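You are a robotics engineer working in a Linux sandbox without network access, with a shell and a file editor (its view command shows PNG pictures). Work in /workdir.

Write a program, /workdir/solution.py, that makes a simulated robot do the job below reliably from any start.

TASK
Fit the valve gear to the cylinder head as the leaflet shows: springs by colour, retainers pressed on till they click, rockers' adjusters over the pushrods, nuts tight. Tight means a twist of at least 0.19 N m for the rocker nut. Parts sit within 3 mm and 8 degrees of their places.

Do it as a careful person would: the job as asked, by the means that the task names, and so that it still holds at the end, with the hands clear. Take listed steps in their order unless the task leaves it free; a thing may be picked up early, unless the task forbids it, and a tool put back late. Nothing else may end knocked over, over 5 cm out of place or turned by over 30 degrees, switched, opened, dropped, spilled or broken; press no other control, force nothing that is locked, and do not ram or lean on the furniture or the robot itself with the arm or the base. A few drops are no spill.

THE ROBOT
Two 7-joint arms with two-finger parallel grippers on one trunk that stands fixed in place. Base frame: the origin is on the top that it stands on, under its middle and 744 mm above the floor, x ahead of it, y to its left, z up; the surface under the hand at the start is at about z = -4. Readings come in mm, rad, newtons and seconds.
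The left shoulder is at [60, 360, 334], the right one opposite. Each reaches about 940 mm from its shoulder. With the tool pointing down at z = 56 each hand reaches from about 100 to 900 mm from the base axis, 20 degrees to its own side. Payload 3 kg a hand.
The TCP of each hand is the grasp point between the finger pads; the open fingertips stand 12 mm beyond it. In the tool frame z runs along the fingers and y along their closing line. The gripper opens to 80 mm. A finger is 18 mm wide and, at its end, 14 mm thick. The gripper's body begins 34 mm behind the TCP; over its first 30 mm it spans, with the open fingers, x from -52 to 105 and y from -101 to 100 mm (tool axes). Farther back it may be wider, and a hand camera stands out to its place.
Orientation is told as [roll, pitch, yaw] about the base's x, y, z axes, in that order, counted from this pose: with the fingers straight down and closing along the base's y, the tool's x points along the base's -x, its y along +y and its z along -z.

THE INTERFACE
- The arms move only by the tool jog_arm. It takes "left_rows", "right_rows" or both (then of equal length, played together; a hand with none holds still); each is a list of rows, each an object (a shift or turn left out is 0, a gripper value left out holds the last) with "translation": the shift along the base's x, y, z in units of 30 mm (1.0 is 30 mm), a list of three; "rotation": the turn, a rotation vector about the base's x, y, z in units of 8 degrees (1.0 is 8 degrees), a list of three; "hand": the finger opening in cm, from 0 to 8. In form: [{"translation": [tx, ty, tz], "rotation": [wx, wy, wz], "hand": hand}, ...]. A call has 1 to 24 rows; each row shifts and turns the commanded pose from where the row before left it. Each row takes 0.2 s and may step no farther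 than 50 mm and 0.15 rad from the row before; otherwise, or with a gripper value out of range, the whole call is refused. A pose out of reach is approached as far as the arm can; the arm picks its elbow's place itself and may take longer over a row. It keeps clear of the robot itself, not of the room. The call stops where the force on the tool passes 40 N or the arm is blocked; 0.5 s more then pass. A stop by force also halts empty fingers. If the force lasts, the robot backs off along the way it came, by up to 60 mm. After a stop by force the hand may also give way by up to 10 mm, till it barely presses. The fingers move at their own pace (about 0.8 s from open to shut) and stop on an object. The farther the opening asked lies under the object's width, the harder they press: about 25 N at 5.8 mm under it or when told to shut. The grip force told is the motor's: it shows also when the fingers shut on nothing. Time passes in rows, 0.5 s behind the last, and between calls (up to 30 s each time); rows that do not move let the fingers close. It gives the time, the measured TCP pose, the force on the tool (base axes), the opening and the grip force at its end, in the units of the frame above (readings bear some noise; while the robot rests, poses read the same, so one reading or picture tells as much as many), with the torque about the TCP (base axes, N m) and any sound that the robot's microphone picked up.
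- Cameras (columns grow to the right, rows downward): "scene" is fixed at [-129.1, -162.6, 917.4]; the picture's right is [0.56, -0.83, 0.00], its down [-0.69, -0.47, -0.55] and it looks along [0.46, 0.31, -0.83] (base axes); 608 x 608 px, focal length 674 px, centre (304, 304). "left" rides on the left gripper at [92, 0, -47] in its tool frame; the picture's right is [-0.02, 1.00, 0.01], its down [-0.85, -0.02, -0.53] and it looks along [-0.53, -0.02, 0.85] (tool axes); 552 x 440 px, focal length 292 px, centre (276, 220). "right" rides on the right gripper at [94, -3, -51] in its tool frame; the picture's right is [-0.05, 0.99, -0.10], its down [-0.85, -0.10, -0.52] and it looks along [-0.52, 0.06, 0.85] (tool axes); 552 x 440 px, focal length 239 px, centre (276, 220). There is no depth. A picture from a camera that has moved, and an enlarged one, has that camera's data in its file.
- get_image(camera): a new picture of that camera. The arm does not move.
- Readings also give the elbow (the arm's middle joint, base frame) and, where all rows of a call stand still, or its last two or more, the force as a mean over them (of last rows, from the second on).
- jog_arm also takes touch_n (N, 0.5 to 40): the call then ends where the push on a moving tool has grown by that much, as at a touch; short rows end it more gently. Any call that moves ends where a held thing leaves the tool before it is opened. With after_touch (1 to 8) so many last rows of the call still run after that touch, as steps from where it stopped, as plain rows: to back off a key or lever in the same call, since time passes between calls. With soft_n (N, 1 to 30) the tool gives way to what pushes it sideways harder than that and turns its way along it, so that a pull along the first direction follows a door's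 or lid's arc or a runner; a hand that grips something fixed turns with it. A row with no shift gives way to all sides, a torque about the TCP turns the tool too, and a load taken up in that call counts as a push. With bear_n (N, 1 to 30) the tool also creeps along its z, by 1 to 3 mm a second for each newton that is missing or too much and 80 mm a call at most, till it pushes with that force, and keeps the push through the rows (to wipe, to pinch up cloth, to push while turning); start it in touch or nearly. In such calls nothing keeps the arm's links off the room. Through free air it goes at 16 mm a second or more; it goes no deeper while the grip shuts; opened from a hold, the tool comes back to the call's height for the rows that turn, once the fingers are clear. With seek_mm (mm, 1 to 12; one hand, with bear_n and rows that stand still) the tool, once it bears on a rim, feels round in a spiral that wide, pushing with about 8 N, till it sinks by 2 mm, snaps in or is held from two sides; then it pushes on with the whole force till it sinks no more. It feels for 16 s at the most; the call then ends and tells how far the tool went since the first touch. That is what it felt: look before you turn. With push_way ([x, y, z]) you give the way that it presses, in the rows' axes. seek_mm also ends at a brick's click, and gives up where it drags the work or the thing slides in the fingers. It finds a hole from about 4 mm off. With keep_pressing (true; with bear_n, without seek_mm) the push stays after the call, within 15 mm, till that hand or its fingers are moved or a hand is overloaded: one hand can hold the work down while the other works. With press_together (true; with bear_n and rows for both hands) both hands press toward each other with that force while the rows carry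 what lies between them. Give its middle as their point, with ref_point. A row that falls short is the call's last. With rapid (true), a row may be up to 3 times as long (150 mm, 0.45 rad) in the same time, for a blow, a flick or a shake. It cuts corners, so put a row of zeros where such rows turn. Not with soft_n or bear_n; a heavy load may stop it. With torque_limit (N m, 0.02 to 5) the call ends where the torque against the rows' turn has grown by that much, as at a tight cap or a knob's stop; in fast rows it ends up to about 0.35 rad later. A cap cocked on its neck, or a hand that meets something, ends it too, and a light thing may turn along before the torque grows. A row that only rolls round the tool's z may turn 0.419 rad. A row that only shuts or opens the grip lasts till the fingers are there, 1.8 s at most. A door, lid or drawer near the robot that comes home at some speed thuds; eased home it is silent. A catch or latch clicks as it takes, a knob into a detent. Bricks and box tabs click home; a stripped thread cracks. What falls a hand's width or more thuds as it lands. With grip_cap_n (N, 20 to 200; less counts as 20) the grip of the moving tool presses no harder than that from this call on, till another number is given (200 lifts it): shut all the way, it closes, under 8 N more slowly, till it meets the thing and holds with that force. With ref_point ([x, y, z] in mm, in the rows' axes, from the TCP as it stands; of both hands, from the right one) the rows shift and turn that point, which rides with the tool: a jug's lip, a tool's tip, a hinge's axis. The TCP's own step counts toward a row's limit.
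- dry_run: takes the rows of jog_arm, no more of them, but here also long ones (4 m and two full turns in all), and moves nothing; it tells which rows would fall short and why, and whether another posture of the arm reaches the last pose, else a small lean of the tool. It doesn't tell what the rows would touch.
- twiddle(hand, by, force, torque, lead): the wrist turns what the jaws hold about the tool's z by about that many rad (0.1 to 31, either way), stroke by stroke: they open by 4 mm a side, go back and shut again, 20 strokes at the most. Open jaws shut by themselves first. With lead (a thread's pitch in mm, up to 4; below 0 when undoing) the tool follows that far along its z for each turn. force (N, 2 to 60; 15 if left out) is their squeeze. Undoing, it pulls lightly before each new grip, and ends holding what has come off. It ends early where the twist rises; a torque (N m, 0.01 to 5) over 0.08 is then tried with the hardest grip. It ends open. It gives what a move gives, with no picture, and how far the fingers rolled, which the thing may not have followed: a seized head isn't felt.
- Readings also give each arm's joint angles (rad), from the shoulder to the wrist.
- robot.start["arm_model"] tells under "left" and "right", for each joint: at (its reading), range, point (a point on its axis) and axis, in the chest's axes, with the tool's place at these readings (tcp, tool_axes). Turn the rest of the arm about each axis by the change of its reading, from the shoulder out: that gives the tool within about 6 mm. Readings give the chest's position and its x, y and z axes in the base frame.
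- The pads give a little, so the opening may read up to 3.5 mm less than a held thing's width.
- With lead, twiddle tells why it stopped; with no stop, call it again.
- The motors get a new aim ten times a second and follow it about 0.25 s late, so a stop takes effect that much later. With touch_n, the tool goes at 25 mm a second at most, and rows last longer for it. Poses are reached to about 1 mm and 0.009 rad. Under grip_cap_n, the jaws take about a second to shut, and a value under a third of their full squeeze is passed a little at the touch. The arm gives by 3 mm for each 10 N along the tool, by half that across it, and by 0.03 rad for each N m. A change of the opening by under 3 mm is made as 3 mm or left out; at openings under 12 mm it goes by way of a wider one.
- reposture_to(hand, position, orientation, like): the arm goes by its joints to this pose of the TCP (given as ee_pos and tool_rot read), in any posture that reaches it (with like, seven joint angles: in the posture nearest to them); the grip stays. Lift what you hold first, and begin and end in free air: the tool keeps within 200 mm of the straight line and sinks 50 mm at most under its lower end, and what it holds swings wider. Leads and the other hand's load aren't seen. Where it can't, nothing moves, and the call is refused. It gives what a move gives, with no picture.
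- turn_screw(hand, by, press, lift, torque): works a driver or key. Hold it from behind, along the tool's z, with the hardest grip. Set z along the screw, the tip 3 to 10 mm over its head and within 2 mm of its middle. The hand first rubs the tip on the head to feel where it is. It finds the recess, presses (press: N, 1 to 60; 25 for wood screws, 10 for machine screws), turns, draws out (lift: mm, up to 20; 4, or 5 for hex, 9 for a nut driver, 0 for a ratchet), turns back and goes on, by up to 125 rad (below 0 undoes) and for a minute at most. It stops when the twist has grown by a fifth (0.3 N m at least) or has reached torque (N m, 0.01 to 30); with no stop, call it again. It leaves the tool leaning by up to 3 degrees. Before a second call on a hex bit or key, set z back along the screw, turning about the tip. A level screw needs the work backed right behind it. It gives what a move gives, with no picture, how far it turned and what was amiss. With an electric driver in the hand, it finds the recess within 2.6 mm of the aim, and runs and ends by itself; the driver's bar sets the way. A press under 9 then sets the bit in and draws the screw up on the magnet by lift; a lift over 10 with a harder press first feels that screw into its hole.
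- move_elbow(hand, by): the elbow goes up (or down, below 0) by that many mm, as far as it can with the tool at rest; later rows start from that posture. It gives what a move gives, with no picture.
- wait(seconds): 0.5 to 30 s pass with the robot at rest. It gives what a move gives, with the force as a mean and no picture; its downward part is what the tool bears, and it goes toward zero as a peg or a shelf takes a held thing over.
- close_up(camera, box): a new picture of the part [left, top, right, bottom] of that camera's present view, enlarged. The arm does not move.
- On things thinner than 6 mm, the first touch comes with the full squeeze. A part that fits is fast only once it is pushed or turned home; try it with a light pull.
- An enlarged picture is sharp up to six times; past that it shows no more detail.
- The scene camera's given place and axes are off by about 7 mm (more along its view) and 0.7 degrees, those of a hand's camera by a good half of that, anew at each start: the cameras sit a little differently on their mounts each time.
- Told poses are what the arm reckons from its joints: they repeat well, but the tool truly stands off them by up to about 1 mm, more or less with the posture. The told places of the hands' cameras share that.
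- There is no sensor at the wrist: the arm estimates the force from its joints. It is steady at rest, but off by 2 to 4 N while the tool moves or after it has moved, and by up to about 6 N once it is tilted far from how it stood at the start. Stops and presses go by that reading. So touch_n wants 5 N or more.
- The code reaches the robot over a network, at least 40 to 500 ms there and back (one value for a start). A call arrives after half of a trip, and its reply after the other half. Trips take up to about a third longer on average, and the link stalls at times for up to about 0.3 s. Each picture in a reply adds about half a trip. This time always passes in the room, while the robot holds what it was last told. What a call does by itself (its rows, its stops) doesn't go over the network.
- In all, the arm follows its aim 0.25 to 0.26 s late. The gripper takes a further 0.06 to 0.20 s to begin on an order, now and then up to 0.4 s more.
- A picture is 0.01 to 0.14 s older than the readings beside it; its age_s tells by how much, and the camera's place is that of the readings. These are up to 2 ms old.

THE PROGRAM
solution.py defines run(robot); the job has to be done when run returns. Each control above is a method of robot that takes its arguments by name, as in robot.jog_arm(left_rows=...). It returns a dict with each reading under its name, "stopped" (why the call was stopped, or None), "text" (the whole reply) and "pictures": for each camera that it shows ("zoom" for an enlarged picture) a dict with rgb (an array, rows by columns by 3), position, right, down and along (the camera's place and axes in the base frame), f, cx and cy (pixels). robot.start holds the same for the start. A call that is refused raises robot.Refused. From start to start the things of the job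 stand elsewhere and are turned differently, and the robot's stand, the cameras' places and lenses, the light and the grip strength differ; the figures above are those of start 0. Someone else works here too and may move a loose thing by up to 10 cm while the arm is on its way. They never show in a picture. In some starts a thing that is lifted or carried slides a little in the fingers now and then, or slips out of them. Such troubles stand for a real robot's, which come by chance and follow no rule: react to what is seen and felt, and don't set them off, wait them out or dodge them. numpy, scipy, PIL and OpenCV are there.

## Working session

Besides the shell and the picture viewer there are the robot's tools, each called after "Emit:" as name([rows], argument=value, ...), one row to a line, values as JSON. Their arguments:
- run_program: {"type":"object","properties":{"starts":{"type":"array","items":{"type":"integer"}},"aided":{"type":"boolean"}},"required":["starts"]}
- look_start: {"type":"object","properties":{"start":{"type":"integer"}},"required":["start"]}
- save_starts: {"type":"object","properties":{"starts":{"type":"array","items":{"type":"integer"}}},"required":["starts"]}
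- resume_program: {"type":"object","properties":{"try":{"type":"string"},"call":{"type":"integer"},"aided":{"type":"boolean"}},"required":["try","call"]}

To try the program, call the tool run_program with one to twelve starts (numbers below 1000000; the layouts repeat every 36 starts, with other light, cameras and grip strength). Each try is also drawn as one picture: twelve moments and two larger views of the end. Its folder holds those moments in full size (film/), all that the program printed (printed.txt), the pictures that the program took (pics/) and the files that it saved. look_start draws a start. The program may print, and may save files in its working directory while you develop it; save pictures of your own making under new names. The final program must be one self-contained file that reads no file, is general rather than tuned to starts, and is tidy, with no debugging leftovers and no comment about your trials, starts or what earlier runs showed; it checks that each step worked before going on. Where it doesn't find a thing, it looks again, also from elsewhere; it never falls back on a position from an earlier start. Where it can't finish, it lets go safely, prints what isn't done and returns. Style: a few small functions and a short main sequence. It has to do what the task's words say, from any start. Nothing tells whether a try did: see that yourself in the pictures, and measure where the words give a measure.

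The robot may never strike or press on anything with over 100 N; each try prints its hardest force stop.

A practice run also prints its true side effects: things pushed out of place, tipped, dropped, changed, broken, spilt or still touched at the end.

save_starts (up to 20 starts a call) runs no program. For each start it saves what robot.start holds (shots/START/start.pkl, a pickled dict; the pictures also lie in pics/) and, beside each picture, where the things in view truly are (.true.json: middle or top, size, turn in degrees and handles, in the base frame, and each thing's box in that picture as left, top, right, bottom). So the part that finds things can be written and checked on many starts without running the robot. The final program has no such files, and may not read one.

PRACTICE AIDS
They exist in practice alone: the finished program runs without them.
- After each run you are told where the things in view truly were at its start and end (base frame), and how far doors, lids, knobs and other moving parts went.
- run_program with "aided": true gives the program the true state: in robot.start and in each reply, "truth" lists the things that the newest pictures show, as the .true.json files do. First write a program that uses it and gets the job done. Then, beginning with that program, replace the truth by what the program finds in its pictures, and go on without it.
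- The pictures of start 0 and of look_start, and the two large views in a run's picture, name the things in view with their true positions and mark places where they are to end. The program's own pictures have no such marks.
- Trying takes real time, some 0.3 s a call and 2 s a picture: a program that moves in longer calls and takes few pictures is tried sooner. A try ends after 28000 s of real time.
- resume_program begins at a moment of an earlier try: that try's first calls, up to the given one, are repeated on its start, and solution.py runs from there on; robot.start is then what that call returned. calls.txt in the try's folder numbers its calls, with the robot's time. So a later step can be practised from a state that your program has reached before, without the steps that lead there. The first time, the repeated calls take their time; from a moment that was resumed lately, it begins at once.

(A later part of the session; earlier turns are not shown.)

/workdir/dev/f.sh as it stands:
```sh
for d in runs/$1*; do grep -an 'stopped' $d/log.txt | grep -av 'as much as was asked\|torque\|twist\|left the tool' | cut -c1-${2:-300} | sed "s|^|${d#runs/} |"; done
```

```bash
cd /workdir; for r in 03 04; do sh dev/f.sh $r 420 2>/dev/null; done | cut -c1-440
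```

```text
031_start36 518:  #305 jog r t=543.2 {'bear_n': 9, 'seek_mm': 3} [277.4, 272.3, 95.6] [0.012, -0.023, 0.209] F[-1.0, 0.0, 0.4] Tz-0.01 g22.0/30.1 the right tool went since the first touch: [0.1, -0.8, 0.0] stopped in row 4 (right hand): it sank and bears again, or is held from two sides; the commanded pose is now the measured one
031_start36 905:  #533 jog l t=895.1 {'bear_n': 9, 'seek_mm': 3} [267.7, 126.5, 96.8] [-0.003, -0.017, -0.06] F[1.0, -2.7, 0.9] Tz-0.07 g22.0/29.7 the left tool went since the first touch: [0.3, -0.1, -0.6] heard: snap stopped in row 4 (left hand): it sank and bears again, or is held from two sides; the commanded pose is now the measured one
031_start36 1407:  #813 jog l t=1337.2 {'touch_n': 6} [299.0, 124.6, 105.0] [0.002, 0.007, 3.079] F[0.7, -2.3, 1.7] Tz-0.22 g18.3/30.4 stops so far: 1, the hardest at 59 N stopped in row 4 (left hand): the force on the tool passed its limit at 59 N (the readings are from after the stop); the commanded pose is now the mea
031_start36 1461:  #843 jog r t=1391.3 {'bear_n': 9, 'seek_mm': 3} [306.8, 270.4, 128.1] [-0.012, -0.004, -2.669] F[0.4, 1.5, 0.6] Tz0.0 g22.0/29.4 the right tool went since the first touch: [-0.2, -1.1, -0.1] stops so far: 1, the hardest at 59 N stopped in row 4 (right hand): it sank and bears again, or is held from two sides; the commanded pose is now the measured one
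031_start36 1674:  #999 jog r t=1865.6 {'bear_n': 9, 'seek_mm': 3} [300.7, 174.8, 127.8] [0.002, -0.005, -2.691] F[-1.9, 1.0, 0.2] Tz0.15 g22.3/29.9 the right tool went since the first touch: [-0.1, 0.0, 0.0] stops so far: 1, the hardest at 59 N stopped in row 4 (right hand): it sank and bears again, or is held from two sides; the commanded pose is now the measured one
031_start44 353:  #204 jog l t=313.4 {'bear_n': 9, 'seek_mm': 3} [266.8, 125.5, 110.5] [-0.003, -0.014, -0.335] F[-1.6, -1.3, 2.5] Tz-0.03 g25.2/30.0 the left tool went since the first touch: [0.6, 0.2, -0.9] stopped in row 4 (left hand): it sank and bears again, or is held from two sides; the commanded pose is now the measured one
031_start44 369:  #212 jog l t=324.0 {'bear_n': 9, 'seek_mm': 3} [266.6, 125.3, 110.5] [-0.004, -0.002, -0.335] F[-0.2, -0.7, 3.3] Tz0.06 g25.2/29.7 the left tool went since the first touch: [3.0, -1.3, -11.3] stopped in row 4 (left hand): it sank and bears again, or is held from two sides; the commanded pose is now the measured one
031_start44 385:  #220 jog l t=335.1 {'bear_n': 9, 'seek_mm': 3} [266.5, 125.2, 110.0] [0.002, 0.063, -0.334] F[0.5, 0.0, 2.3] Tz-0.01 g25.2/30.2 the left tool went since the first touch: [2.8, -1.1, -11.4] stopped in row 4 (left hand): it sank and bears again, or is held from two sides; the commanded pose is now the measured one
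031_start48 331:  #191 jog l t=336.2 {'bear_n': 9, 'seek_mm': 3} [299.3, 139.5, 100.8] [-0.002, -0.018, -0.297] F[-1.1, 0.6, 1.2] Tz0.07 g24.6/26.2 the left tool went since the first touch: [3.0, -0.8, -6.7] stopped in row 4 (left hand): it sank and bears again, or is held from two sides; the commanded pose is now the measured one
031_start48 347:  #199 jog l t=350.2 {'bear_n': 9, 'seek_mm': 3} [297.8, 139.7, 101.4] [0.002, 0.016, -0.293] F[-0.2, 0.8, 1.7] Tz0.03 g24.4/26.1 the left tool went since the first touch: [1.6, -0.6, -4.2] stopped in row 4 (left hand): it sank and bears again, or is held from two sides; the commanded pose is now the measured one
031_start48 370:  #213 jog l t=371.5 {'bear_n': 22} [298.6, 139.2, 105.8] [0.0, 0.004, -0.295] F[2.3, 0.4, 1.6] Tz-0.05 g13.4/0.1 heard: snap stops so far: 1, the hardest at 117 N stopped in row 5 (left hand): the force on the tool passed its limit at 117 N (the readings are from after the stop); the commanded pose is now the me
031_start48 411:  #236 jog l t=410.2 {'bear_n': 9, 'seek_mm': 3} [298.0, 86.1, 97.9] [0.003, -0.018, -0.288] F[-0.3, -0.3, 2.8] Tz0.02 g24.5/26.0 the left tool went since the first touch: [1.1, -0.1, -8.6] stops so far: 1, the hardest at 117 N stopped in row 4 (left hand): it sank and bears again, or is held from two sides; the commanded pose is now the measured one
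031_start48 450:  #260 jog l t=446.5  [282.6, 338.1, 16.1] [0.0, -0.148, -2.356] F[-0.1, -0.1, -0.2] Tz-0.01 g38.2/0.1 stops so far: 2, the hardest at 117 N stopped in row 1 (left hand): the force on the tool passed its limit at 40 N (the readings are from after the stop); the commanded pose is now the mea
031_start50 190:  #118 jog r t=227.1 {'bear_n': 9, 'seek_mm': 3} [284.4, 218.5, 86.4] [0.011, 0.082, -0.194] F[0.6, -1.0, 2.1] Tz0.11 g22.0/34.1 the right tool went since the first touch: [1.0, -0.7, -11.5] stopped in row 4 (right hand): it sank and bears again, or is held from two sides; the commanded pose is now the measured one
031_start50 427:  #247 jog l t=426.2 {'bear_n': 9, 'seek_mm': 3} [282.5, 218.6, 102.3] [-0.003, -0.007, -3.065] F[-0.6, -0.5, 1.6] Tz-0.14 g22.8/33.8 the left tool went since the first touch: [-0.7, -0.4, -0.9] stopped in row 4 (left hand): it sank and bears again, or is held from two sides; the commanded pose is now the measured one
031_start50 549:  #318 jog l t=529.8 {'bear_n': 9, 'seek_mm': 3} [272.6, 169.2, 103.6] [0.0, 0.021, -0.455] F[0.9, -0.9, 3.6] Tz-0.18 g22.8/33.9 the left tool went since the first touch: [0.6, -0.6, -7.9] stopped in row 4 (left hand): it sank and bears again, or is held from two sides; the commanded pose is now the measured one
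034_start44 1317:  #831 jog l t=1404.0 {'bear_n': np.float64(22.98058286400408)} [301.5, 122.9, 153.9] [0.0, 0.0, -0.098] F[0.4, -1.5, 1.3] Tz-0.05 g13.5/0.0 stops so far: 1, the hardest at 40 N stopped in row 3 (left hand): the force on the tool passed its limit at 40 N (the readings are from after the stop); the commanded pose is now the mea
034_start44 1323:  #836 jog l t=1410.4 {'bear_n': np.float64(22.98058286400408)} [300.7, 122.5, 153.6] [0.0, 0.0, -0.126] F[-1.5, -1.1, 3.9] Tz-0.01 g13.5/0.1 stops so far: 2, the hardest at 40 N stopped in row 3 (left hand): the force on the tool passed its limit at 40 N (the readings are from after the stop); the commanded pose is now the mea
034_start44 1328:  #840 jog l t=1415.1 {'bear_n': np.float64(26.26352327314752)} [300.7, 123.0, 153.6] [0.002, 0.002, -0.07] F[-0.2, 0.2, 0.0] Tz-0.09 g13.5/0.0 stops so far: 3, the hardest at 40 N stopped in row 2 (left hand): the force on the tool passed its limit at 40 N (the readings are from after the stop); the commanded pose is now the mea
034_start44 1335:  #846 jog l t=1424.0 {'bear_n': np.float64(26.26352327314752)} [301.0, 122.0, 153.6] [0.0, 0.002, -0.193] F[-4.2, 3.8, 15.4] Tz-0.05 g13.5/0.0 stops so far: 4, the hardest at 44 N stopped in row 5 (left hand): the force on the tool passed its limit at 44 N (the readings are from after the stop); the commanded pose is now the mea
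034_start44 1436:  #920 jog l t=1623.2 {'bear_n': np.float64(22.98058286400408)} [297.1, 66.3, 153.7] [0.0, 0.0, -0.339] F[0.8, -1.2, 1.2] Tz-0.1 g13.0/0.0 stops so far: 5, the hardest at 55 N stopped in row 7 (left hand): the force on the tool passed its limit at 55 N (the readings are from after the stop); the commanded pose is now the mea
034_start44 1442:  #925 jog l t=1629.9 {'bear_n': np.float64(22.98058286400408)} [297.7, 66.1, 153.8] [0.0, 0.0, -0.147] F[-0.2, -1.3, 0.9] Tz-0.04 g13.0/0.0 stops so far: 6, the hardest at 55 N stopped in row 3 (left hand): the force on the tool passed its limit at 40 N (the readings are from after the stop); the commanded pose is now the mea
034_start44 1448:  #930 jog l t=1636.1 {'bear_n': np.float64(22.98058286400408)} [296.9, 66.5, 153.4] [0.0, 0.0, -0.082] F[-0.7, 0.7, 3.6] Tz-0.12 g13.0/0.1 stops so far: 7, the hardest at 55 N stopped in row 2 (left hand): the force on the tool passed its limit at 40 N (the readings are from after the stop); the commanded pose is now the mea
034_start44 1460:  #940 jog l t=1649.8 {'bear_n': np.float64(26.26352327314752)} [297.3, 66.2, 153.7] [0.002, 0.0, -0.098] F[-5.3, 4.2, 13.6] Tz-0.01 g13.0/0.1 stops so far: 8, the hardest at 55 N stopped in row 3 (left hand): the force on the tool passed its limit at 45 N (the readings are from after the stop); the commanded pose is now the mea
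034_start44 1466:  #945 jog l t=1656.0 {'bear_n': np.float64(26.26352327314752)} [297.3, 65.8, 153.7] [0.0, 0.002, -0.089] F[0.2, -1.1, 1.2] Tz-0.1 g13.0/0.0 stops so far: 9, the hardest at 55 N stopped in row 2 (left hand): the force on the tool passed its limit at 40 N (the readings are from after the stop); the commanded pose is now the mea
034_start44 1472:  #950 jog l t=1663.3 {'bear_n': np.float64(26.26352327314752)} [296.9, 65.6, 153.5] [0.0, 0.002, -0.379] F[-0.5, -1.4, -0.1] Tz0.07 g13.0/0.1 stops so far: 10, the hardest at 55 N stopped in row 7 (left hand): the force on the tool passed its limit at 53 N (the readings are from after the stop); the commanded pose is now the mea
034_start44 1478:  #955 jog l t=1670.1 {'bear_n': np.float64(26.26352327314752)} [297.2, 65.1, 153.7] [0.0, 0.0, -0.208] F[0.0, -1.5, -0.1] Tz-0.13 g13.0/0.1 stops so far: 11, the hardest at 55 N stopped in row 5 (left hand): the force on the tool passed its limit at 40 N (the readings are from after the stop); the commanded pose is now the mea
034_start44 1495:  #968 jog l t=1695.5 {'bear_n': np.float64(22.98058286400408)} [297.4, 66.8, 153.5] [0.0, 0.002, -0.106] F[0.8, -1.3, 3.1] Tz-0.06 g12.8/0.0 stops so far: 12, the hardest at 55 N stopped in row 3 (left hand): the force on the tool passed its limit at 40 N (the readings are from after the stop); the commanded pose is now the mea
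034_start44 1500:  #972 jog l t=1700.3 {'bear_n': np.float64(22.98058286400408)} [297.1, 66.5, 153.6] [0.0, 0.0, -0.072] F[-0.9, -0.2, 1.1] Tz-0.1 g12.8/0.1 stops so far: 13, the hardest at 55 N stopped in row 2 (left hand): the force on the tool passed its limit at 40 N (the readings are from after the stop); the commanded pose is now the mea
034_start44 1501:  #973 jog l t=1701.3 {'bear_n': np.float64(22.98058286400408)} [297.0, 66.4, 153.6] [0.0, 0.002, -0.112] F[-0.2, -0.8, 0.0] Tz-0.01 g12.8/0.1 stops so far: 14, the hardest at 55 N stopped in row 3 (left hand): the force on the tool passed its limit at 40 N (the readings are from after the stop); the commanded pose is now the mea
034_start44 1507:  #978 jog l t=1708.4 {'bear_n': np.float64(22.98058286400408)} [296.9, 66.6, 153.3] [0.0, 0.0, -0.341] F[-4.7, 4.5, 15.2] Tz-0.08 g12.8/0.1 stops so far: 15, the hardest at 55 N stopped in row 7 (left hand): the force on the tool passed its limit at 40 N (the readings are from after the stop); the commanded pose is now the mea
034_start44 1512:  #982 jog l t=1713.6 {'bear_n': np.float64(22.98058286400408)} [297.2, 66.7, 153.5] [0.0, 0.0, -0.073] F[-0.1, -0.6, 1.3] Tz-0.09 g12.8/0.1 stops so far: 16, the hardest at 55 N stopped in row 2 (left hand): the force on the tool passed its limit at 43 N (the readings are from after the stop); the commanded pose is now the mea
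034_start44 1513:  #983 jog l t=1714.8 {'bear_n': np.float64(22.98058286400408)} [297.2, 66.0, 153.6] [0.0, 0.002, -0.166] F[-0.2, -0.1, -0.2] Tz-0.1 g12.8/0.1 stops so far: 17, the hardest at 55 N stopped in row 4 (left hand): the force on the tool passed its limit at 44 N (the readings are from after the stop); the commanded pose is now the mea
034_start44 1519:  #988 jog l t=1721.4 {'bear_n': np.float64(26.26352327314752)} [297.1, 66.3, 153.5] [0.0, 0.0, -0.182] F[1.0, -1.3, 0.8] Tz-0.03 g12.8/0.0 stops so far: 18, the hardest at 55 N stopped in row 4 (left hand): the force on the tool passed its limit at 40 N (the readings are from after the stop); the commanded pose is now the mea
034_start44 1524:  #992 jog l t=1726.2 {'bear_n': np.float64(26.26352327314752)} [297.3, 66.9, 153.7] [0.0, 0.0, -0.068] F[0.0, -2.1, 0.6] Tz-0.08 g12.8/0.2 stops so far: 19, the hardest at 55 N stopped in row 2 (left hand): the force on the tool passed its limit at 53 N (the readings are from after the stop); the commanded pose is now the mea
034_start44 1525:  #993 jog l t=1727.1 {'bear_n': np.float64(26.26352327314752)} [297.3, 66.7, 153.7] [0.0, 0.0, -0.096] F[-0.9, -0.7, 2.0] Tz-0.09 g12.8/0.1 stops so far: 20, the hardest at 55 N stopped in row 2 (left hand): the force on the tool passed its limit at 42 N (the readings are from after the stop); the commanded pose is now the mea
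034_start44 1528:  #996 jog l t=1730.7 {'touch_n': 6} [296.7, 68.0, 153.9] [0.0, 0.0, -0.073] F[0.5, -2.0, -0.4] Tz-0.07 g12.8/0.1 stops so far: 21, the hardest at 55 N stopped in row 8 (left hand): the force on the tool passed its limit at 40 N (the readings are from after the stop); the commanded pose is now the mea
034_start44 1530:  #997 jog l t=1731.5 {'bear_n': np.float64(26.26352327314752)} [296.6, 67.9, 153.8] [0.0, -0.002, -0.073] F[-1.3, -1.1, 4.3] Tz-0.12 g12.5/0.1 stops so far: 22, the hardest at 55 N stopped in row 2 (left hand): the force on the tool passed its limit at 40 N (the readings are from after the stop); the commanded pose is now the mea
034_start44 1537:  #1003 jog l t=1740.0 {'bear_n': np.float64(26.26352327314752)} [297.0, 65.6, 153.6] [0.002, 0.0, -0.107] F[-5.8, 2.7, 14.3] Tz0.1 g12.8/0.0 stops so far: 23, the hardest at 55 N stopped in row 3 (left hand): the force on the tool passed its limit at 40 N (the readings are from after the stop); the commanded pose is now the mea
034_start44 1554:  #1016 jog l t=1765.0 {'bear_n': np.float64(22.98058286400408)} [297.3, 66.4, 153.6] [0.002, 0.0, -0.092] F[-4.2, 0.8, 11.6] Tz-0.01 g13.5/0.1 stops so far: 24, the hardest at 55 N stopped in row 2 (left hand): the force on the tool passed its limit at 41 N (the readings are from after the stop); the commanded pose is now the mea
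034_start44 1560:  #1021 jog l t=1771.1 {'bear_n': np.float64(22.98058286400408)} [297.4, 66.6, 153.6] [0.002, 0.0, -0.096] F[-0.5, -1.5, 0.3] Tz-0.1 g13.5/0.1 stops so far: 25, the hardest at 55 N stopped in row 2 (left hand): the force on the tool passed its limit at 48 N (the readings are from after the stop); the commanded pose is now the mea
034_start44 1566:  #1026 jog l t=1777.2 {'bear_n': np.float64(22.98058286400408)} [296.6, 67.1, 153.7] [0.0, 0.0, -0.094] F[-1.8, -0.3, 4.7] Tz-0.06 g13.5/0.0 stops so far: 26, the hardest at 55 N stopped in row 2 (left hand): the force on the tool passed its limit at 45 N (the readings are from after the stop); the commanded pose is now the mea
034_start44 1572:  #1031 jog l t=1783.3 {'bear_n': np.float64(22.98058286400408)} [296.7, 67.2, 153.7] [0.0, 0.0, -0.087] F[-0.2, -1.5, 1.2] Tz-0.13 g13.5/0.1 stops so far: 27, the hardest at 55 N stopped in row 2 (left hand): the force on the tool passed its limit at 53 N (the readings are from after the stop); the commanded pose is now the mea
034_start44 1578:  #1036 jog l t=1790.2 {'bear_n': np.float64(26.26352327314752)} [296.7, 66.0, 153.7] [0.0, 0.0, -0.344] F[-0.5, 0.0, 1.3] Tz-0.1 g13.5/0.0 stops so far: 28, the hardest at 55 N stopped in row 7 (left hand): the force on the tool passed its limit at 46 N (the readings are from after the stop); the commanded pose is now the mea
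< truncated lines 45-143 >
...ides; the commanded pose is now the measured one
035_start46 1292:  #805 jog l t=1654.9 {'bear_n': 9, 'seek_mm': 3} [263.8, 58.2, 149.4] [0.0, -0.009, 0.019] F[-0.7, -2.4, 0.7] Tz0.06 g24.8/32.8 the left tool went since the first touch: [0.1, 0.1, 0.0] stops so far: 4, the hardest at 49 N stopped in row 4 (left hand): it sank and bears again, or is held from two sides; the commanded pose is now the measured one
035_start46 1310:  #815 jog l t=1668.4 {'bear_n': 9, 'seek_mm': 3} [262.8, 58.1, 149.9] [0.002, -0.033, 0.024] F[-0.3, -1.6, 1.8] Tz0.05 g24.8/33.4 the left tool went since the first touch: [0.0, 0.0, 0.0] stops so far: 4, the hardest at 49 N stopped in row 4 (left hand): it sank and bears again, or is held from two sides; the commanded pose is now the measured one
035_start46 1328:  #825 jog l t=1682.0 {'bear_n': 9, 'seek_mm': 3} [262.4, 58.1, 150.0] [-0.002, -0.052, 0.023] F[-0.5, -1.7, 0.3] Tz0.04 g24.8/32.7 the left tool went since the first touch: [0.0, 0.0, 0.0] stops so far: 4, the hardest at 49 N stopped in row 4 (left hand): it sank and bears again, or is held from two sides; the commanded pose is now the measured one
035_start46 1410:  #875 jog r t=1772.8 {'bear_n': 9, 'seek_mm': 3} [264.1, 58.2, 147.8] [-0.002, -0.011, -2.335] F[-1.6, 0.0, -2.5] Tz0.34 g25.4/32.8 the right tool went since the first touch: [0.0, 0.0, 0.0] stops so far: 4, the hardest at 49 N stopped in row 4 (right hand): it sank and bears again, or is held from two sides; the commanded pose is now the measured one
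035_start49 829:  #518 jog r t=1098.3 {'bear_n': 9, 'seek_mm': 3} [259.0, 118.9, 136.5] [0.007, -0.023, -2.913] F[-1.0, -1.2, 2.1] Tz-0.19 g23.7/43.7 the right tool went since the first touch: [-0.4, -0.6, -4.1] stopped in row 4 (right hand): it sank and bears again, or is held from two sides; the commanded pose is now the measured one
035_start69 613:  #384 jog l t=812.8  [299.8, -26.6, 139.3] [0.002, 0.0, 0.026] F[2.3, 0.5, 1.6] Tz0.25 g13.4/0.1 stops so far: 1, the hardest at 41 N stopped in row 3 (left hand): the force on the tool passed its limit at 41 N (the readings are from after the stop); the commanded pose is now the mea
035_start69 859:  #560 jog r t=1272.7  [306.6, -133.1, 139.4] [0.002, 0.0, 2.395] F[-0.9, 1.5, 1.4] Tz-0.03 g12.6/0.0 stops so far: 2, the hardest at 50 N stopped in row 3 (right hand): the force on the tool passed its limit at 50 N (the readings are from after the stop); the commanded pose is now the me
037_start37 1736:  #1061 jog l t=2250.8 {'bear_n': 9, 'seek_mm': 3} [298.9, 158.4, 139.8] [-0.002, 0.017, 0.748] F[1.7, -0.6, -0.4] Tz-0.09 g24.8/43.0 the left tool went since the first touch: [0.3, 0.7, -2.3] stopped in row 4 (left hand): it sank and bears again, or is held from two sides; the commanded pose is now the measured one
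037_start53 2874:  #1917 jog r t=3744.5 {'touch_n': 6} [319.0, -140.9, 143.4] [0.004, 0.0, -2.869] F[-0.9, -1.1, 3.0] Tz-0.03 g13.4/0.0 stops so far: 1, the hardest at 40 N stopped in row 8 (right hand): the force on the tool passed its limit at 40 N (the readings are from after the stop); the commanded pose is now the me
038_start50 1428:  #835 jog r t=1573.4 {'touch_n': 35} [253.8, 71.3, 109.5] [0.0, -0.002, 0.075] F[1.1, -1.1, 1.1] Tz0.08 g12.5/0.0 stops so far: 1, the hardest at 58 N stopped in row 15 (right hand): the force on the tool passed its limit at 58 N (the readings are from after the stop); the commanded pose is now the m
038_start50 1446:  #845 jog r t=1593.5 {'touch_n': 32} [253.9, 71.2, 109.5] [-0.004, 0.004, 0.066] F[0.8, -2.1, 3.9] Tz0.12 g12.5/0.0 stops so far: 2, the hardest at 58 N stopped in row 14 (right hand): the force on the tool passed its limit at 54 N (the readings are from after the stop); the commanded pose is now the m
038_start50 1466:  #856 jog r t=1618.1 {'touch_n': 32} [253.3, 71.7, 109.4] [-0.002, -0.002, 0.072] F[0.9, -1.9, 2.6] Tz0.17 g12.5/0.0 stops so far: 3, the hardest at 59 N stopped in row 15 (right hand): the force on the tool passed its limit at 59 N (the readings are from after the stop); the commanded pose is now the m
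038_start50 1468:  #857 jog r t=1621.9 {'touch_n': 35} [253.5, 72.5, 109.5] [-0.003, -0.002, 0.071] F[0.7, -2.8, 2.5] Tz0.16 g12.5/0.0 stops so far: 4, the hardest at 59 N stopped in row 16 (right hand): the force on the tool passed its limit at 58 N (the readings are from after the stop); the commanded pose is now the m
038_start50 1528:  #890 jog r t=1692.5 {'touch_n': 35} [253.9, 71.2, 109.6] [0.0, 0.001, 0.066] F[2.3, -1.6, 3.2] Tz0.06 g12.5/0.0 stops so far: 5, the hardest at 59 N stopped in row 11 (right hand): the force on the tool passed its limit at 42 N (the readings are from after the stop); the commanded pose is now the m
038_start50 1568:  #912 jog r t=1738.9 {'touch_n': 35} [254.4, 71.8, 109.3] [-0.001, -0.002, 0.063] F[0.2, -1.2, 2.2] Tz0.16 g12.5/0.0 stops so far: 6, the hardest at 59 N stopped in row 11 (right hand): the force on the tool passed its limit at 40 N (the readings are from after the stop); the commanded pose is now the m
038_start50 1586:  #922 jog r t=1759.3 {'touch_n': 32} [253.9, 72.1, 109.5] [0.0, 0.005, 0.072] F[0.6, -1.5, 2.9] Tz0.07 g12.5/0.2 stops so far: 7, the hardest at 59 N stopped in row 15 (right hand): the force on the tool passed its limit at 56 N (the readings are from after the stop); the commanded pose is now the m
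038_start50 1608:  #934 jog r t=1785.5 {'touch_n': 35} [254.1, 72.7, 109.5] [0.002, -0.002, 0.07] F[0.0, -3.6, 4.0] Tz0.14 g12.5/0.3 stops so far: 8, the hardest at 59 N stopped in row 15 (right hand): the force on the tool passed its limit at 50 N (the readings are from after the stop); the commanded pose is now the m
038_start50 1628:  #945 jog r t=1808.7 {'touch_n': 35} [254.1, 73.3, 109.5] [-0.004, 0.0, 0.07] F[-1.1, -1.9, 5.2] Tz0.05 g12.5/0.0 stops so far: 9, the hardest at 59 N stopped in row 14 (right hand): the force on the tool passed its limit at 56 N (the readings are from after the stop); the commanded pose is now the m
038_start50 1682:  #975 jog r t=1869.1 {'touch_n': 6} [254.8, 72.5, 109.5] [0.0, -0.001, 0.068] F[0.4, -2.9, 1.2] Tz0.17 g12.5/0.0 stops so far: 10, the hardest at 59 N stopped in row 19 (right hand): the force on the tool passed its limit at 40 N (the readings are from after the stop); the commanded pose is now the m
038_start50 1686:  #977 jog r t=1875.4 {'touch_n': 32} [254.9, 73.4, 109.4] [0.0, -0.001, 0.068] F[-0.7, -1.8, 0.8] Tz0.1 g12.5/0.0 stops so far: 11, the hardest at 59 N stopped in row 12 (right hand): the force on the tool passed its limit at 48 N (the readings are from after the stop); the commanded pose is now the m
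038_start50 1726:  #999 jog r t=1923.2 {'touch_n': 32} [255.4, 73.3, 109.5] [-0.002, 0.005, 0.068] F[0.7, -2.5, 3.1] Tz0.1 g12.5/0.0 stops so far: 12, the hardest at 59 N stopped in row 14 (right hand): the force on the tool passed its limit at 46 N (the readings are from after the stop); the commanded pose is now the m
038_start50 1728:  #1000 jog r t=1924.5 {'touch_n': 35} [256.0, 73.3, 109.2] [-0.002, 0.005, 0.068] F[1.3, -1.9, 1.7] Tz0.02 g12.5/0.0 stops so far: 13, the hardest at 59 N stopped in row 4 (right hand): the force on the tool passed its limit at 40 N (the readings are from after the stop); the commanded pose is now the me
038_start50 1744:  #1009 jog r t=1938.7 {'touch_n': 27} [254.9, 72.7, 109.4] [-0.002, 0.005, 0.068] F[1.4, -2.2, 1.0] Tz0.06 g12.5/0.0 stops so far: 14, the hardest at 59 N stopped in row 4 (right hand): the force on the tool passed its limit at 40 N (the readings are from after the stop); the commanded pose is now the me
038_start50 1746:  #1010 jog r t=1941.8 {'touch_n': 32} [255.3, 73.7, 109.2] [-0.002, 0.005, 0.068] F[-0.4, -2.3, 2.4] Tz0.04 g12.5/0.0 stops so far: 15, the hardest at 59 N stopped in row 12 (right hand): the force on the tool passed its limit at 48 N (the readings are from after the stop); the commanded pose is now the m
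038_start50 1768:  #1022 jog r t=1966.8 {'touch_n': 35} [254.0, 73.1, 109.5] [0.0, 0.003, 0.07] F[0.4, -1.0, 0.5] Tz0.15 g12.5/0.0 stops so far: 16, the hardest at 59 N stopped in row 3 (right hand): the force on the tool passed its limit at 40 N (the readings are from after the stop); the commanded pose is now the me
038_start50 1786:  #1032 jog r t=1986.7 {'touch_n': 32} [254.5, 73.4, 109.4] [-0.002, -0.002, 0.068] F[0.6, -3.1, 1.8] Tz0.03 g12.5/0.0 stops so far: 17, the hardest at 59 N stopped in row 14 (right hand): the force on the tool passed its limit at 56 N (the readings are from after the stop); the commanded pose is now the m
038_start50 1824:  #1053 jog r t=2030.3 {'touch_n': 27} [254.9, 73.7, 109.5] [0.005, 0.0, 0.068] F[1.0, -0.6, 1.5] Tz0.04 g12.5/0.0 stops so far: 18, the hardest at 59 N stopped in row 12 (right hand): the force on the tool passed its limit at 46 N (the readings are from after the stop); the commanded pose is now the m
038_start50 1826:  #1054 jog r t=2033.8 {'touch_n': 32} [255.1, 74.6, 109.6] [0.0, -0.002, 0.067] F[0.0, 0.0, 0.8] Tz0.1 g12.5/0.4 stops so far: 19, the hardest at 59 N stopped in row 15 (right hand): the force on the tool passed its limit at 52 N (the readings are from after the stop); the commanded pose is now the m
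038_start50 1868:  #1077 jog r t=2085.6 {'touch_n': 35} [255.1, 74.1, 109.8] [0.003, -0.005, 0.066] F[1.5, -1.5, 0.9] Tz-0.1 g12.5/0.1 stops so far: 20, the hardest at 59 N stopped in row 17 (right hand): the force on the tool passed its limit at 56 N (the readings are from after the stop); the commanded pose is now the m
039_start53 295:  #180 jog r t=370.3 {'bear_n': 9, 'seek_mm': 3} [268.8, -108.4, 103.2] [0.007, -0.144, 0.035] F[-2.0, 2.5, 2.0] Tz-0.03 g23.3/38.2 the right tool went since the first touch: [0.7, -0.4, -1.8] stopped in row 4 (right hand): it sank and bears again, or is held from two sides; the commanded pose is now the measured one
039_start53 315:  #192 jog r t=388.7 {'touch_n': 27} [269.1, -107.4, 111.0] [-0.002, 0.002, 0.033] F[0.4, -0.2, 2.4] Tz0.08 g13.2/0.0 stops so far: 1, the hardest at 40 N stopped in row 9 (right hand): the force on the tool passed its limit at 40 N (the readings are from after the stop); the commanded pose is now the me
039_start53 404:  #245 jog r t=495.1 {'bear_n': 9, 'seek_mm': 3} [268.6, -108.5, 102.7] [0.001, 0.009, 0.298] F[-1.0, 0.1, 2.7] Tz0.2 g23.5/37.9 the right tool went since the first touch: [0.1, -0.2, -1.0] stops so far: 1, the hardest at 40 N stopped in row 4 (right hand): it sank and bears again, or is held from two sides; the commanded pose is now the measured one
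039_start53 422:  #256 jog r t=510.4 {'touch_n': 6} [268.4, -108.4, 111.3] [0.002, 0.0, 0.291] F[0.2, 0.5, 1.0] Tz0.14 g13.4/0.1 stops so far: 2, the hardest at 40 N stopped in row 18 (right hand): the force on the tool passed its limit at 40 N (the readings are from after the stop); the commanded pose is now the m
041_start38 1553:  #926 jog r t=1815.9 {'bear_n': 9, 'seek_mm': 3} [286.4, 213.7, 144.8] [0.002, -0.005, -2.89] F[0.9, -0.3, 2.0] Tz-0.02 g24.3/31.2 the right tool went since the first touch: [-0.7, -0.4, -2.5] stopped in row 4 (right hand): it sank and bears again, or is held from two sides; the commanded pose is now the measured one
041_start41 279:  #172 jog l t=372.4 {'touch_n': 6} [312.6, 154.8, 95.5] [-0.002, 0.016, -0.218] F[1.4, -0.6, 3.9] Tz-0.07 g24.6/26.0 stops so far: 1, the hardest at 43 N stopped in row 16 (left hand): the force on the tool passed its limit at 43 N (the readings are from after the stop); the commanded pose is now the me
042_start47 1310:  #774 jog r t=1607.1  [378.9, -195.2, 37.1] [0.003, 0.913, 2.1] F[-5.7, -0.6, 3.0] Tz0.24 g35.2/0.0 stops so far: 1, the hardest at 40 N stopped in row 1 (right hand): the force on the tool passed its limit at 40 N (the readings are from after the stop); the commanded pose is now the me
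042_start64 524:  #310 jog r t=561.1 {'bear_n': 9, 'seek_mm': 3} [284.0, -1.3, 97.6] [0.0, 0.014, 3.115] F[-2.3, 0.2, 2.9] Tz0.2 g22.4/32.1 the right tool went since the first touch: [0.8, -0.2, 0.2] stopped in row 4 (right hand): it sank and bears again, or is held from two sides; the commanded pose is now the measured one
042_start64 1013:  #591 jog r t=1051.4 {'bear_n': 9, 'seek_mm': 3} [265.6, -57.4, 107.1] [0.0, -0.005, -2.92] F[1.2, -0.1, -1.1] Tz0.12 g18.8/32.3 the right tool went since the first touch: [-0.4, -1.0, -0.3] stopped in row 4 (right hand): it sank and bears again, or is held from two sides; the commanded pose is now the measured one
044_start49 1932:  #1166 jog r t=2280.5 {'bear_n': 9, 'seek_mm': 3} [235.1, 219.7, 136.4] [-0.002, -0.011, -2.393] F[0.4, 0.0, 0.6] Tz-0.03 g23.7/44.1 the right tool went since the first touch: [0.0, 0.0, 0.0] stopped in row 4 (right hand): it sank and bears again, or is held from two sides; the commanded pose is now the measured one
044_start53 640:  #366 jog l t=713.0 {'touch_n': 6} [311.4, -256.2, 110.9] [0.002, -0.001, 0.03] F[-1.0, -0.3, 2.6] Tz-0.04 g12.6/0.1 stops so far: 1, the hardest at 40 N stopped in row 17 (left hand): the force on the tool passed its limit at 40 N (the readings are from after the stop); the commanded pose is now the me
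044_start63 543:  #321 jog l t=605.9 {'bear_n': 9, 'seek_mm': 3} [275.2, -110.9, 108.1] [-0.004, 0.0, -0.168] F[-0.4, 0.8, 0.1] Tz0.23 g25.8/38.8 the left tool went since the first touch: [-0.6, -0.1, -0.6] stopped in row 4 (left hand): it sank and bears again, or is held from two sides; the commanded pose is now the measured one
044_start65 1174:  #674 jog r t=1223.7 {'bear_n': 9, 'seek_mm': 3} [308.8, -69.4, 104.8] [0.002, 0.0, 1.836] F[0.5, -1.2, -0.7] Tz-0.08 g19.1/27.2 the right tool went since the first touch: [-1.2, 1.1, 0.0] stops so far: 1, the hardest at 97 N stopped in row 4 (right hand): the force on the tool passed its limit at 97 N (the readings are from after the stop); the commanded pose is now the me
046_start40 1121:  #655 jog r t=1205.4 {'touch_n': 6} [292.6, 97.4, 110.5] [-0.002, 0.066, 3.114] F[0.9, 0.7, 0.2] Tz0.13 g19.1/30.9 stops so far: 1, the hardest at 40 N stopped in row 1 (right hand): the force on the tool passed its limit at 40 N (the readings are from after the stop); the commanded pose is now the me
046_start46 2753:  #1721 jog l t=3286.9 {'touch_n': 6} [265.0, 3.5, 116.2] [0.0, 0.068, -3.112] F[-0.2, -1.3, 1.6] Tz0.0 g20.6/33.4 stops so far: 1, the hardest at 43 N stopped in row 3 (left hand): the force on the tool passed its limit at 43 N (the readings are from after the stop); the commanded pose is now the mea
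046_start56 1743:  #1071 jog r t=2145.7 {'touch_n': 6} [301.0, -110.1, 135.7] [0.0, 0.002, -2.576] F[-0.5, -0.5, -0.1] Tz0.04 g16.1/0.0 stops so far: 1, the hardest at 40 N stopped in row 8 (right hand): the force on the tool passed its limit at 40 N (the readings are from after the stop); the commanded pose is now the me
```

```bash
cd /workdir; cat src/b_parts.py; cat dev/p4.py | head -40; cat dev/u1.py | head -40
```

```text
# ---------------------------------------------------------------- the parts, in nominal mm
# The head's origin is the middle of its deck: x along the studs, y toward the pushrods.
# A part's origin is its middle, z up as it is fitted; a rocker's adjuster lies at +y.

STATIONS = (-78, -26, 26, 78)
SPAN = 32
LABEL_Y = -51.6
DECK = 46
BOARD = 11.5
TIGHT = 0.21


def head_solids():
    solids = [box(-115.5, 115.5, -57.7, 57.7, -DECK, 0), box(-122.8, 122.8, -52, 64.8, -5.8, -3.3)]
    for x in STATIONS:
        solids += [box(x - 13.5, x + 13.5, -11.8, 11.8, 0, 40), drum(x, 0, 4, 40, 69),
                   box(x - 13.5, x - 10.6, -11.8, 11.8, 40, 43.2), box(x + 10.6, x + 13.5, -11.8, 11.8, 40, 43.2),
                   drum(x, -SPAN, 3.5, 5, 45), lathe(x, -SPAN, (7.6, 0), (7.6, 8.4), (5.8, 11.3)),
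                   drum(x, SPAN, 6.5, -0.1, 0.02), box(x - 10.8, x + 10.8, -56.1, -47.2, -0.1, 0.1)]
    return solids


def rocker_solids():
    solids = [box(-10, 10, -12, 12, -9, 9), drum(0, 0, 4.5, -9.02, 9.02),
              lathe(0, -SPAN, (5.4, -2.6), (6.9, -0.6), (6.9, 4.3), (5.4, 6.3)),
              lathe(0, SPAN, (5.1, -2.3), (6.1, -0.8), (6.1, 5.6), (5.1, 7.1)),
              drum(0, SPAN, 5.9, 7.1, 11.1, sides=6), drum(0, SPAN, 2.9, 11.1, 14.3, sides=10)]
    return solids + [np.vstack([box(-5.7, 5.7, 11.9 * s, 12 * s, -4, 7.5), box(-4.3, 4.3, 29 * s, 29.1 * s, -0.7, 5.6)])
                     for s in (-1, 1)]


SPRING = [drum(0, 0, 11.75, -16.9, 16.9), drum(0, 0, 8.2, -16.92, 16.92)]
SOLIDS = {
    "red spring": SPRING,
    "blue spring": SPRING,
    "retainer": [lathe(0, 0, (11.72, -4.5), (12.25, -4), (12.25, 4), (11.72, 4.5)), drum(0, 0, 5.07, -4.52, 4.52)],
    "pushrod": [lathe(0, 0, (5, -33), (6, -32), (6, 32), (5, 33))],
    "rocker": rocker_solids(),
    "nut": [drum(0, 0, 12.5, -3, 9), drum(0, 0, 8, -9, -3), drum(0, 0, 5, -9.02, 9.02)],
}
# A standing pushrod's sides mirror what is round them, so it is known by its top.
ROD_TOP = lathe(0, 0, (6, 24), (6, 32), (5, 33))
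# Per step: the seat's y and z on the head, how far above it the part comes free, and how far it may rest when let go.
STEPS = {"spring": (-SPAN, 17, 46, 2.5), "retainer": (-SPAN, 38.5, 12, 4), "pushrod": (SPAN, 11, 22, 2.5),
         "rocker": (0, 49, 30, 2), "nut": (0, 67, 12, 9.6)}
# How far above an upright part's middle the fingertips hold it.
HOLD = {"red spring": 6, "blue spring": 6, "retainer": -2.5, "pushrod": 18, "rocker": -3, "nut": -0.5}
# The leans up to which a part that is let go comes to stand, and to rest on its side.
RIGHTING = {"red spring": [0.42], "blue spring": [0.42], "retainer": [0.8, 1.86], "pushrod": [0.06],
            "rocker": [0.65, 2.22], "nut": [0.45, 2.02]}
# Mean and spread of log red/green, log green/blue and log brightness, against the grey of the deck.
TINTS = {
    "red spring": ((0.72, 0.06, -0.4), (0.2, 0.14, 0.6)),
    "blue spring": ((-0.38, -0.5, -0.4), (0.14, 0.15, 0.6)),
    "retainer": ((-0.04, -0.1, -0.5), (0.05, 0.08, 0.5)),
    "pushrod": ((0.01, 0.04, -0.22), (0.05, 0.08, 0.52)),
    "rod top": ((0.02, 0.06, -0.1), (0.05, 0.08, 0.4)),
    "rocker": ((0.01, 0.04, -0.22), (0.05, 0.08, 0.52)),
    "nut": ((0.17, 0.72, -0.1), (0.1, 0.22, 0.6)),
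    "glare": ((-0.03, 0.08, 0.36), (0.05, 0.2, 0.17)),
    "unchanged": ((0, 0, 0), (0.04, 0.07, 0.15)),
    "paper": ((0.0, 0.02, 0.3), (0.06, 0.09, 0.3)),
    "red cloth": ((0.65, 0.12, -0.3), (0.16, 0.1, 0.7)),
    "blue cloth": ((-0.24, -0.33, -0.6), (0.09, 0.11, 0.7)),
    "mat": ((-0.19, 0.1, -0.25), (0.05, 0.07, 0.5)),
}


def part_shapes(scale):
    shapes = {kind: Shape([scale * solid for solid in solids], 1.5) for kind, solids in SOLIDS.items()}
    return shapes | {"rod top": Shape([scale * ROD_TOP], 1.0, floor=24.2 * scale)}


from data import *
import os
load_src(globals(),'g')
log=print
cal=pickle.load(open('/workdir/dev/cal.pkl','rb'))
NAMES={'red valve spring':'red spring','blue valve spring':'blue spring','spring retainer':'retainer','rocker nut':'nut','pushrod':'pushrod','rocker arm':'rocker'}
class Dummy: pass
def bench_for(folder,limit=24):
    k=int(folder.split('start')[1])%36; R=records(folder); r=Dummy(); r.start=R[0][3]; b=Bench(r)
    if os.path.exists(f'/workdir/runs/{folder}/cal.pkl'):
        c=pickle.load(open(f'/workdir/runs/{folder}/cal.pkl','rb')); b.head=c['head']; s=c['scale']
        for a in b.arms: a.mount,a.gain=c[a.side]
    else:
        Hf,s,_,_=cal[k]['left']; b.head=frame(Hf[:3,3],yaw_of(Hf)*UP)
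        for a in b.arms: a.mount=cal[k][a.side][2]; a.gain=np.float32(140/cal[k][a.side][3])
    b.scale=s; b.shapes=part_shapes(s); b.record([])
    A={a.side:a for a in b.arms}; V=[]; T=[]
    for n,name,kw,o in R:
        if 'left_ee_pos' in o: last=o
        if name=='get_image' and len(V)<limit:
            h=kw['camera']; V.append(b.corrected(A[h],View(with_rgb(o)['pictures'][h],hand_pose(last,h),last[h+'_finger_gap']))); V[-1].n=n; V[-1].truth=o.get('truth')
        for t in o.get('truth') or []:
            if len(V)<=24 and not any(t['name']==u['name'] and norm(np.subtract(t['centre'],u['centre']))<8 for u in T): T.append(t)
    return b,V,T or truth(k)
if __name__=='__main__':
    for f in sys.argv[1:]:
        print('==',f); b,V,T=bench_for(f); t0=time.time(); log=lambda *a: a[0]=='found' and print('  ',*a); b.take_stock(V[:16]); print('t',round(time.time()-t0),b.colours); used=[]
        pickle.dump({k:getattr(b,k) for k in ('leaflet','cloths','rack','mat','colours')}|dict(loose=[(p.kind,p.pose,p.merit) for p in b.loose]),open(f'/workdir/runs/{f}/stock.pkl','wb'))
        for t in T:
            if t['name'] in NAMES:
                m=[p for p in b.loose if p.kind==NAMES[t['name']] and norm((p.place-t['centre'])[:2])<6]; used+=m
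                if not m or abs(np.degrees(m[0].lean)-t['tilt'])>10: print('BAD',t['name'],t['centre'],t['tilt'],[(p.place,round(np.degrees(p.lean)),round(p.merit,2)) for p in m])
        for p in b.loose:
            if p not in used and (p.kind not in ("nut","retainer") or p.lean>.1 or p.merit<.5): print('EXTRA',p.kind,p.place,round(p.lean,2),round(p.merit,2))
from g1 import *
from g5 import state
def views_of(b,run,n0,n1):
    A={a.side:a for a in b.arms}; V=[]
    for n,name,kw,o in records(run):
        if 'left_ee_pos' in o: last=o
        if name=='get_image' and n0<=n<=n1 and kw['camera']!='scene':
            h=kw['camera']; V.append(b.corrected(A[h],View(with_rgb(o)['pictures'][h],hand_pose(last,h),last[h+'_finger_gap']))); V[-1].n=n; V[-1].truth=o.get('truth')
    return V
if __name__=='__main__':
    run='046_start51'; b=state(run,'pushrod4'); b.loose=[p for p in b.loose if p.kind!='pushrod']; V=views_of(b,run,678,712); P=np.array([234,154,16])
    G=[(*g,v.n) for v in V for g in part_guesses(v,'pushrod',b.shapes['pushrod'],b.board)]; G=[g for g in sorted(G,key=lambda g:-g[0]) if b.is_vacant(g[1])]
    print(len(G))
    for i,(c,p,n) in enumerate(G):
        if norm((p[:3,3]-P)[:2])<30: q=fit_part('pushrod',b.shapes,p,V); print(i,round(c,2),p[:3,3],p[:3,2],n,'->',q.place,round(q.merit,2))
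    ims=[]
    for v in V:
        px=v.pixels(P[None])[0].astype(int)
        if v.shows(P[None])[0]:
            a=np.maximum(px-60,0); s=np.s_[a[1]:a[1]+120,a[0]:a[0]+120]
            ims+=[cv2.resize(np.uint8(v.rgb[s].clip(0,255)),(240,240)),cv2.resize(np.uint8(255*v.semblance('pushrod')[s][...,None].repeat(3,2)),(240,240))]; print(v.n,px)
    cv2.imwrite('view/a.png',np.vstack([np.hstack(ims[::2]),np.hstack(ims[1::2])])[...,::-1])
```

```bash
cd /workdir; sed -n 1112,1130p runs/046_start40/log.txt | cut -c1-230; echo; sed -n 2746,2762p runs/046_start46/log.txt | cut -c1-230; echo; for d in runs/04[678]*; do awk '/^=====/{s=$0} /^short|^sought/{ if (s ~ /rocker/) printf "%s ", $0 } END{print ""}' $d/log.txt | sed 's/short//g; s/  */ /g' | cut -c1-220; done
```

```text
held [ 0.92 -0.42 -9.21] [-0.06 -0.    1.  ] [0.54 0.54]
head [291.75  72.1   53.25] -1.5983 0.58
  #651 jog r t=1196.8 {'touch_n': 12} [293.1, 96.5, 148.4] [-0.001, 0.061, 3.107] F[-1.8, 1.6, 0.9] Tz0.11 g19.1/31.4
  #652 get_image r
     TRUE ([293.0, 96.0, 142.0], -92.0, 0)
held [ 0.79 -0.18 -9.8 ] [-0.07 -0.    1.  ] [0.51 0.51]
head [291.91  72.    53.26] -1.599 0.56
  #653 jog r t=1198.2  [292.8, 97.4, 144.3] [-0.005, 0.07, 3.117] F[-0.4, 0.7, 1.1] Tz0.13 g19.1/30.7
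  #654 jog r t=1203.7 {'touch_n': 6} [292.7, 97.4, 110.7] [-0.004, 0.066, 3.114] F[2.0, 0.5, 1.2] Tz0.13 g19.1/31.0
  #655 jog r t=1205.4 {'touch_n': 6} [292.6, 97.4, 110.5] [-0.002, 0.066, 3.114] F[0.9, 0.7, 0.2] Tz0.13 g19.1/30.9 stops so far: 1, the hardest at 40 N stopped in row 1 (right hand): the force on the tool passed its limit at 40 N
short [-0.15  0.22 -0.42]
  #656 get_image r
     TRUE ([293.0, 97.0, 104.0], -91.0, 0)
held [ 0.25 -0.37 -9.91] [-0.06 -0.    1.  ] [0.47 0.47]
miss [ 0.39  0.4  -0.49] q [ 1.16  0.28 -0.05  2.37 -0.1   0.46 -1.92]
  #657 jog r t=1207.9  [292.9, 97.6, 111.6] [-0.004, 0.066, 3.114] F[0.7, 0.5, 0.9] Tz0.01 g27.3/0.0 stops so far: 1, the hardest at 40 N
  #658 jog r t=1209.1  [292.6, 97.1, 133.2] [-0.004, 0.066, 3.114] F[1.5, 1.5, 0.0] Tz-0.07 g27.3/0.1 stops so far: 1, the hardest at 40 N
  #659 jog r t=1210.3  [292.7, 97.2, 159.4] [-0.004, 0.066, 3.114] F[0.2, 0.4, 0.1] Tz-0.1 g27.3/0.1 stops so far: 1, the hardest at 40 N
  #660 jog r t=1211.2  [293.0, 97.4, 159.8] [-0.002, 0.002, 3.114] F[1.8, 1.6, 0.2] Tz0.0 g27.3/0.1 stops so far: 1, the hardest at 40 N

  #1717 jog l t=3278.0 {'touch_n': 12} [264.8, 3.7, 157.5] [0.002, 0.068, -3.112] F[0.5, -1.6, -1.2] Tz0.09 g20.6/32.7
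  #1718 get_image l
     TRUE ([265.0, 4.0, 152.0], -88.0, 0)
held [-0.12  0.34 -8.23] [-0.06  0.    1.  ] [0.52 0.52]
head [263.3   85.1   56.92] -1.5415 0.51
  #1719 jog l t=3280.0  [265.1, 3.4, 151.6] [0.0, 0.068, -3.112] F[0.7, -0.5, -1.5] Tz0.07 g20.6/33.5
  #1720 jog l t=3285.4 {'touch_n': 6} [264.8, 3.8, 118.0] [0.002, 0.068, -3.112] F[1.1, -1.2, -0.9] Tz-0.03 g20.6/32.6
  #1721 jog l t=3286.9 {'touch_n': 6} [265.0, 3.5, 116.2] [0.0, 0.068, -3.112] F[-0.2, -1.3, 1.6] Tz0.0 g20.6/33.4 stops so far: 1, the hardest at 43 N stopped in row 3 (left hand): the force on the tool passed its limit at 43 N (
short [-0.04 -0.49 -0.11]
  #1722 get_image l
     TRUE ([265.0, 3.0, 110.0], -88.0, 0)
held [-0.13  0.39 -8.25] [-0.06 -0.    1.  ] [0.49 0.49]
miss [ 0.01 -0.53 -0.13] q [ 0.94  0.05  0.1   2.71 -0.18  0.36 -1.9 ]
  #1723 jog l t=3288.2  [265.0, 3.4, 116.3] [0.0, 0.068, -3.112] F[0.7, -1.2, -0.3] Tz-0.04 g28.6/0.1 stops so far: 1, the hardest at 43 N
  #1724 jog l t=3289.4  [265.0, 3.5, 137.8] [0.0, 0.066, -3.11] F[-0.3, -0.8, -2.9] Tz-0.01 g28.6/0.0 stops so far: 1, the hardest at 43 N
  #1725 jog l t=3290.9  [264.7, 3.9, 168.4] [0.0, 0.068, -3.112] F[2.3, -0.6, -1.6] Tz-0.1 g28.6/0.0 stops so far: 1, the hardest at 43 N
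  #1726 jog l t=3291.7  [265.9, 3.6, 168.4] [0.003, -0.002, -3.112] F[0.1, -1.1, -0.9] Tz0.03 g28.6/0.1 stops so far: 1, the hardest at 43 N

 [-0.15 0.4 -0.76] [-0.15 0.22 -0.42] [ 0.21 0.24 -0.85] [-0.17 -0.64 -0.56] 
 [ 0.3 -0.09 -0.66] [ 0.11 0.08 -0.31] [-0.73 -0. -0.48] [-0.17 -0.54 -0.46] 
 [ 0.07 0.06 -0.73] [ 0.2 -0.18 -0.29] [ 0.01 0.33 -0.24] [ 0.4 -0.2 -0.14] 
 [ 0.21 0.32 -0.97] [ 0.5 -0.13 -0.29] [ 0.21 0.47 -0.82] [-0.04 -0.49 -0.11] 
 [0.24 0.09 0.03] [ 0.41 -0.25 -0.2 ] [ 0.1 -0.02 -0.12] [ 0.5 0.13 -0.3 ] 
 [-0.31 0.37 0.03] [ 0.19 0.24 -0.4 ] [0.37 0.02 0.31] [ 0.21 -0.23 -0.41] 
 [-0.16 0.24 -0.34] [ 0.33 -0.23 0.25] [ 0.15 -0.18 -0.2 ] [-0.17 0.02 -0.18] 
 [ 0.44 0.25 -0.28] [-0.54 -0.1 0.16] [-0.02 -0.04 -0.09] [ 0.22 0.24 -0.33] 
 [ 0.19 0.46 -0.26] 
 [ 0.42 -0.05 -0.11] 
 [ 0.94 0.26 19.89] sought [ 0.64 0.46 -1.11] 
 [ 0.29 0.33 -0.39] awk: fatal: cannot open file `runs/048_start59/log.txt' for reading: No such file or directory
```

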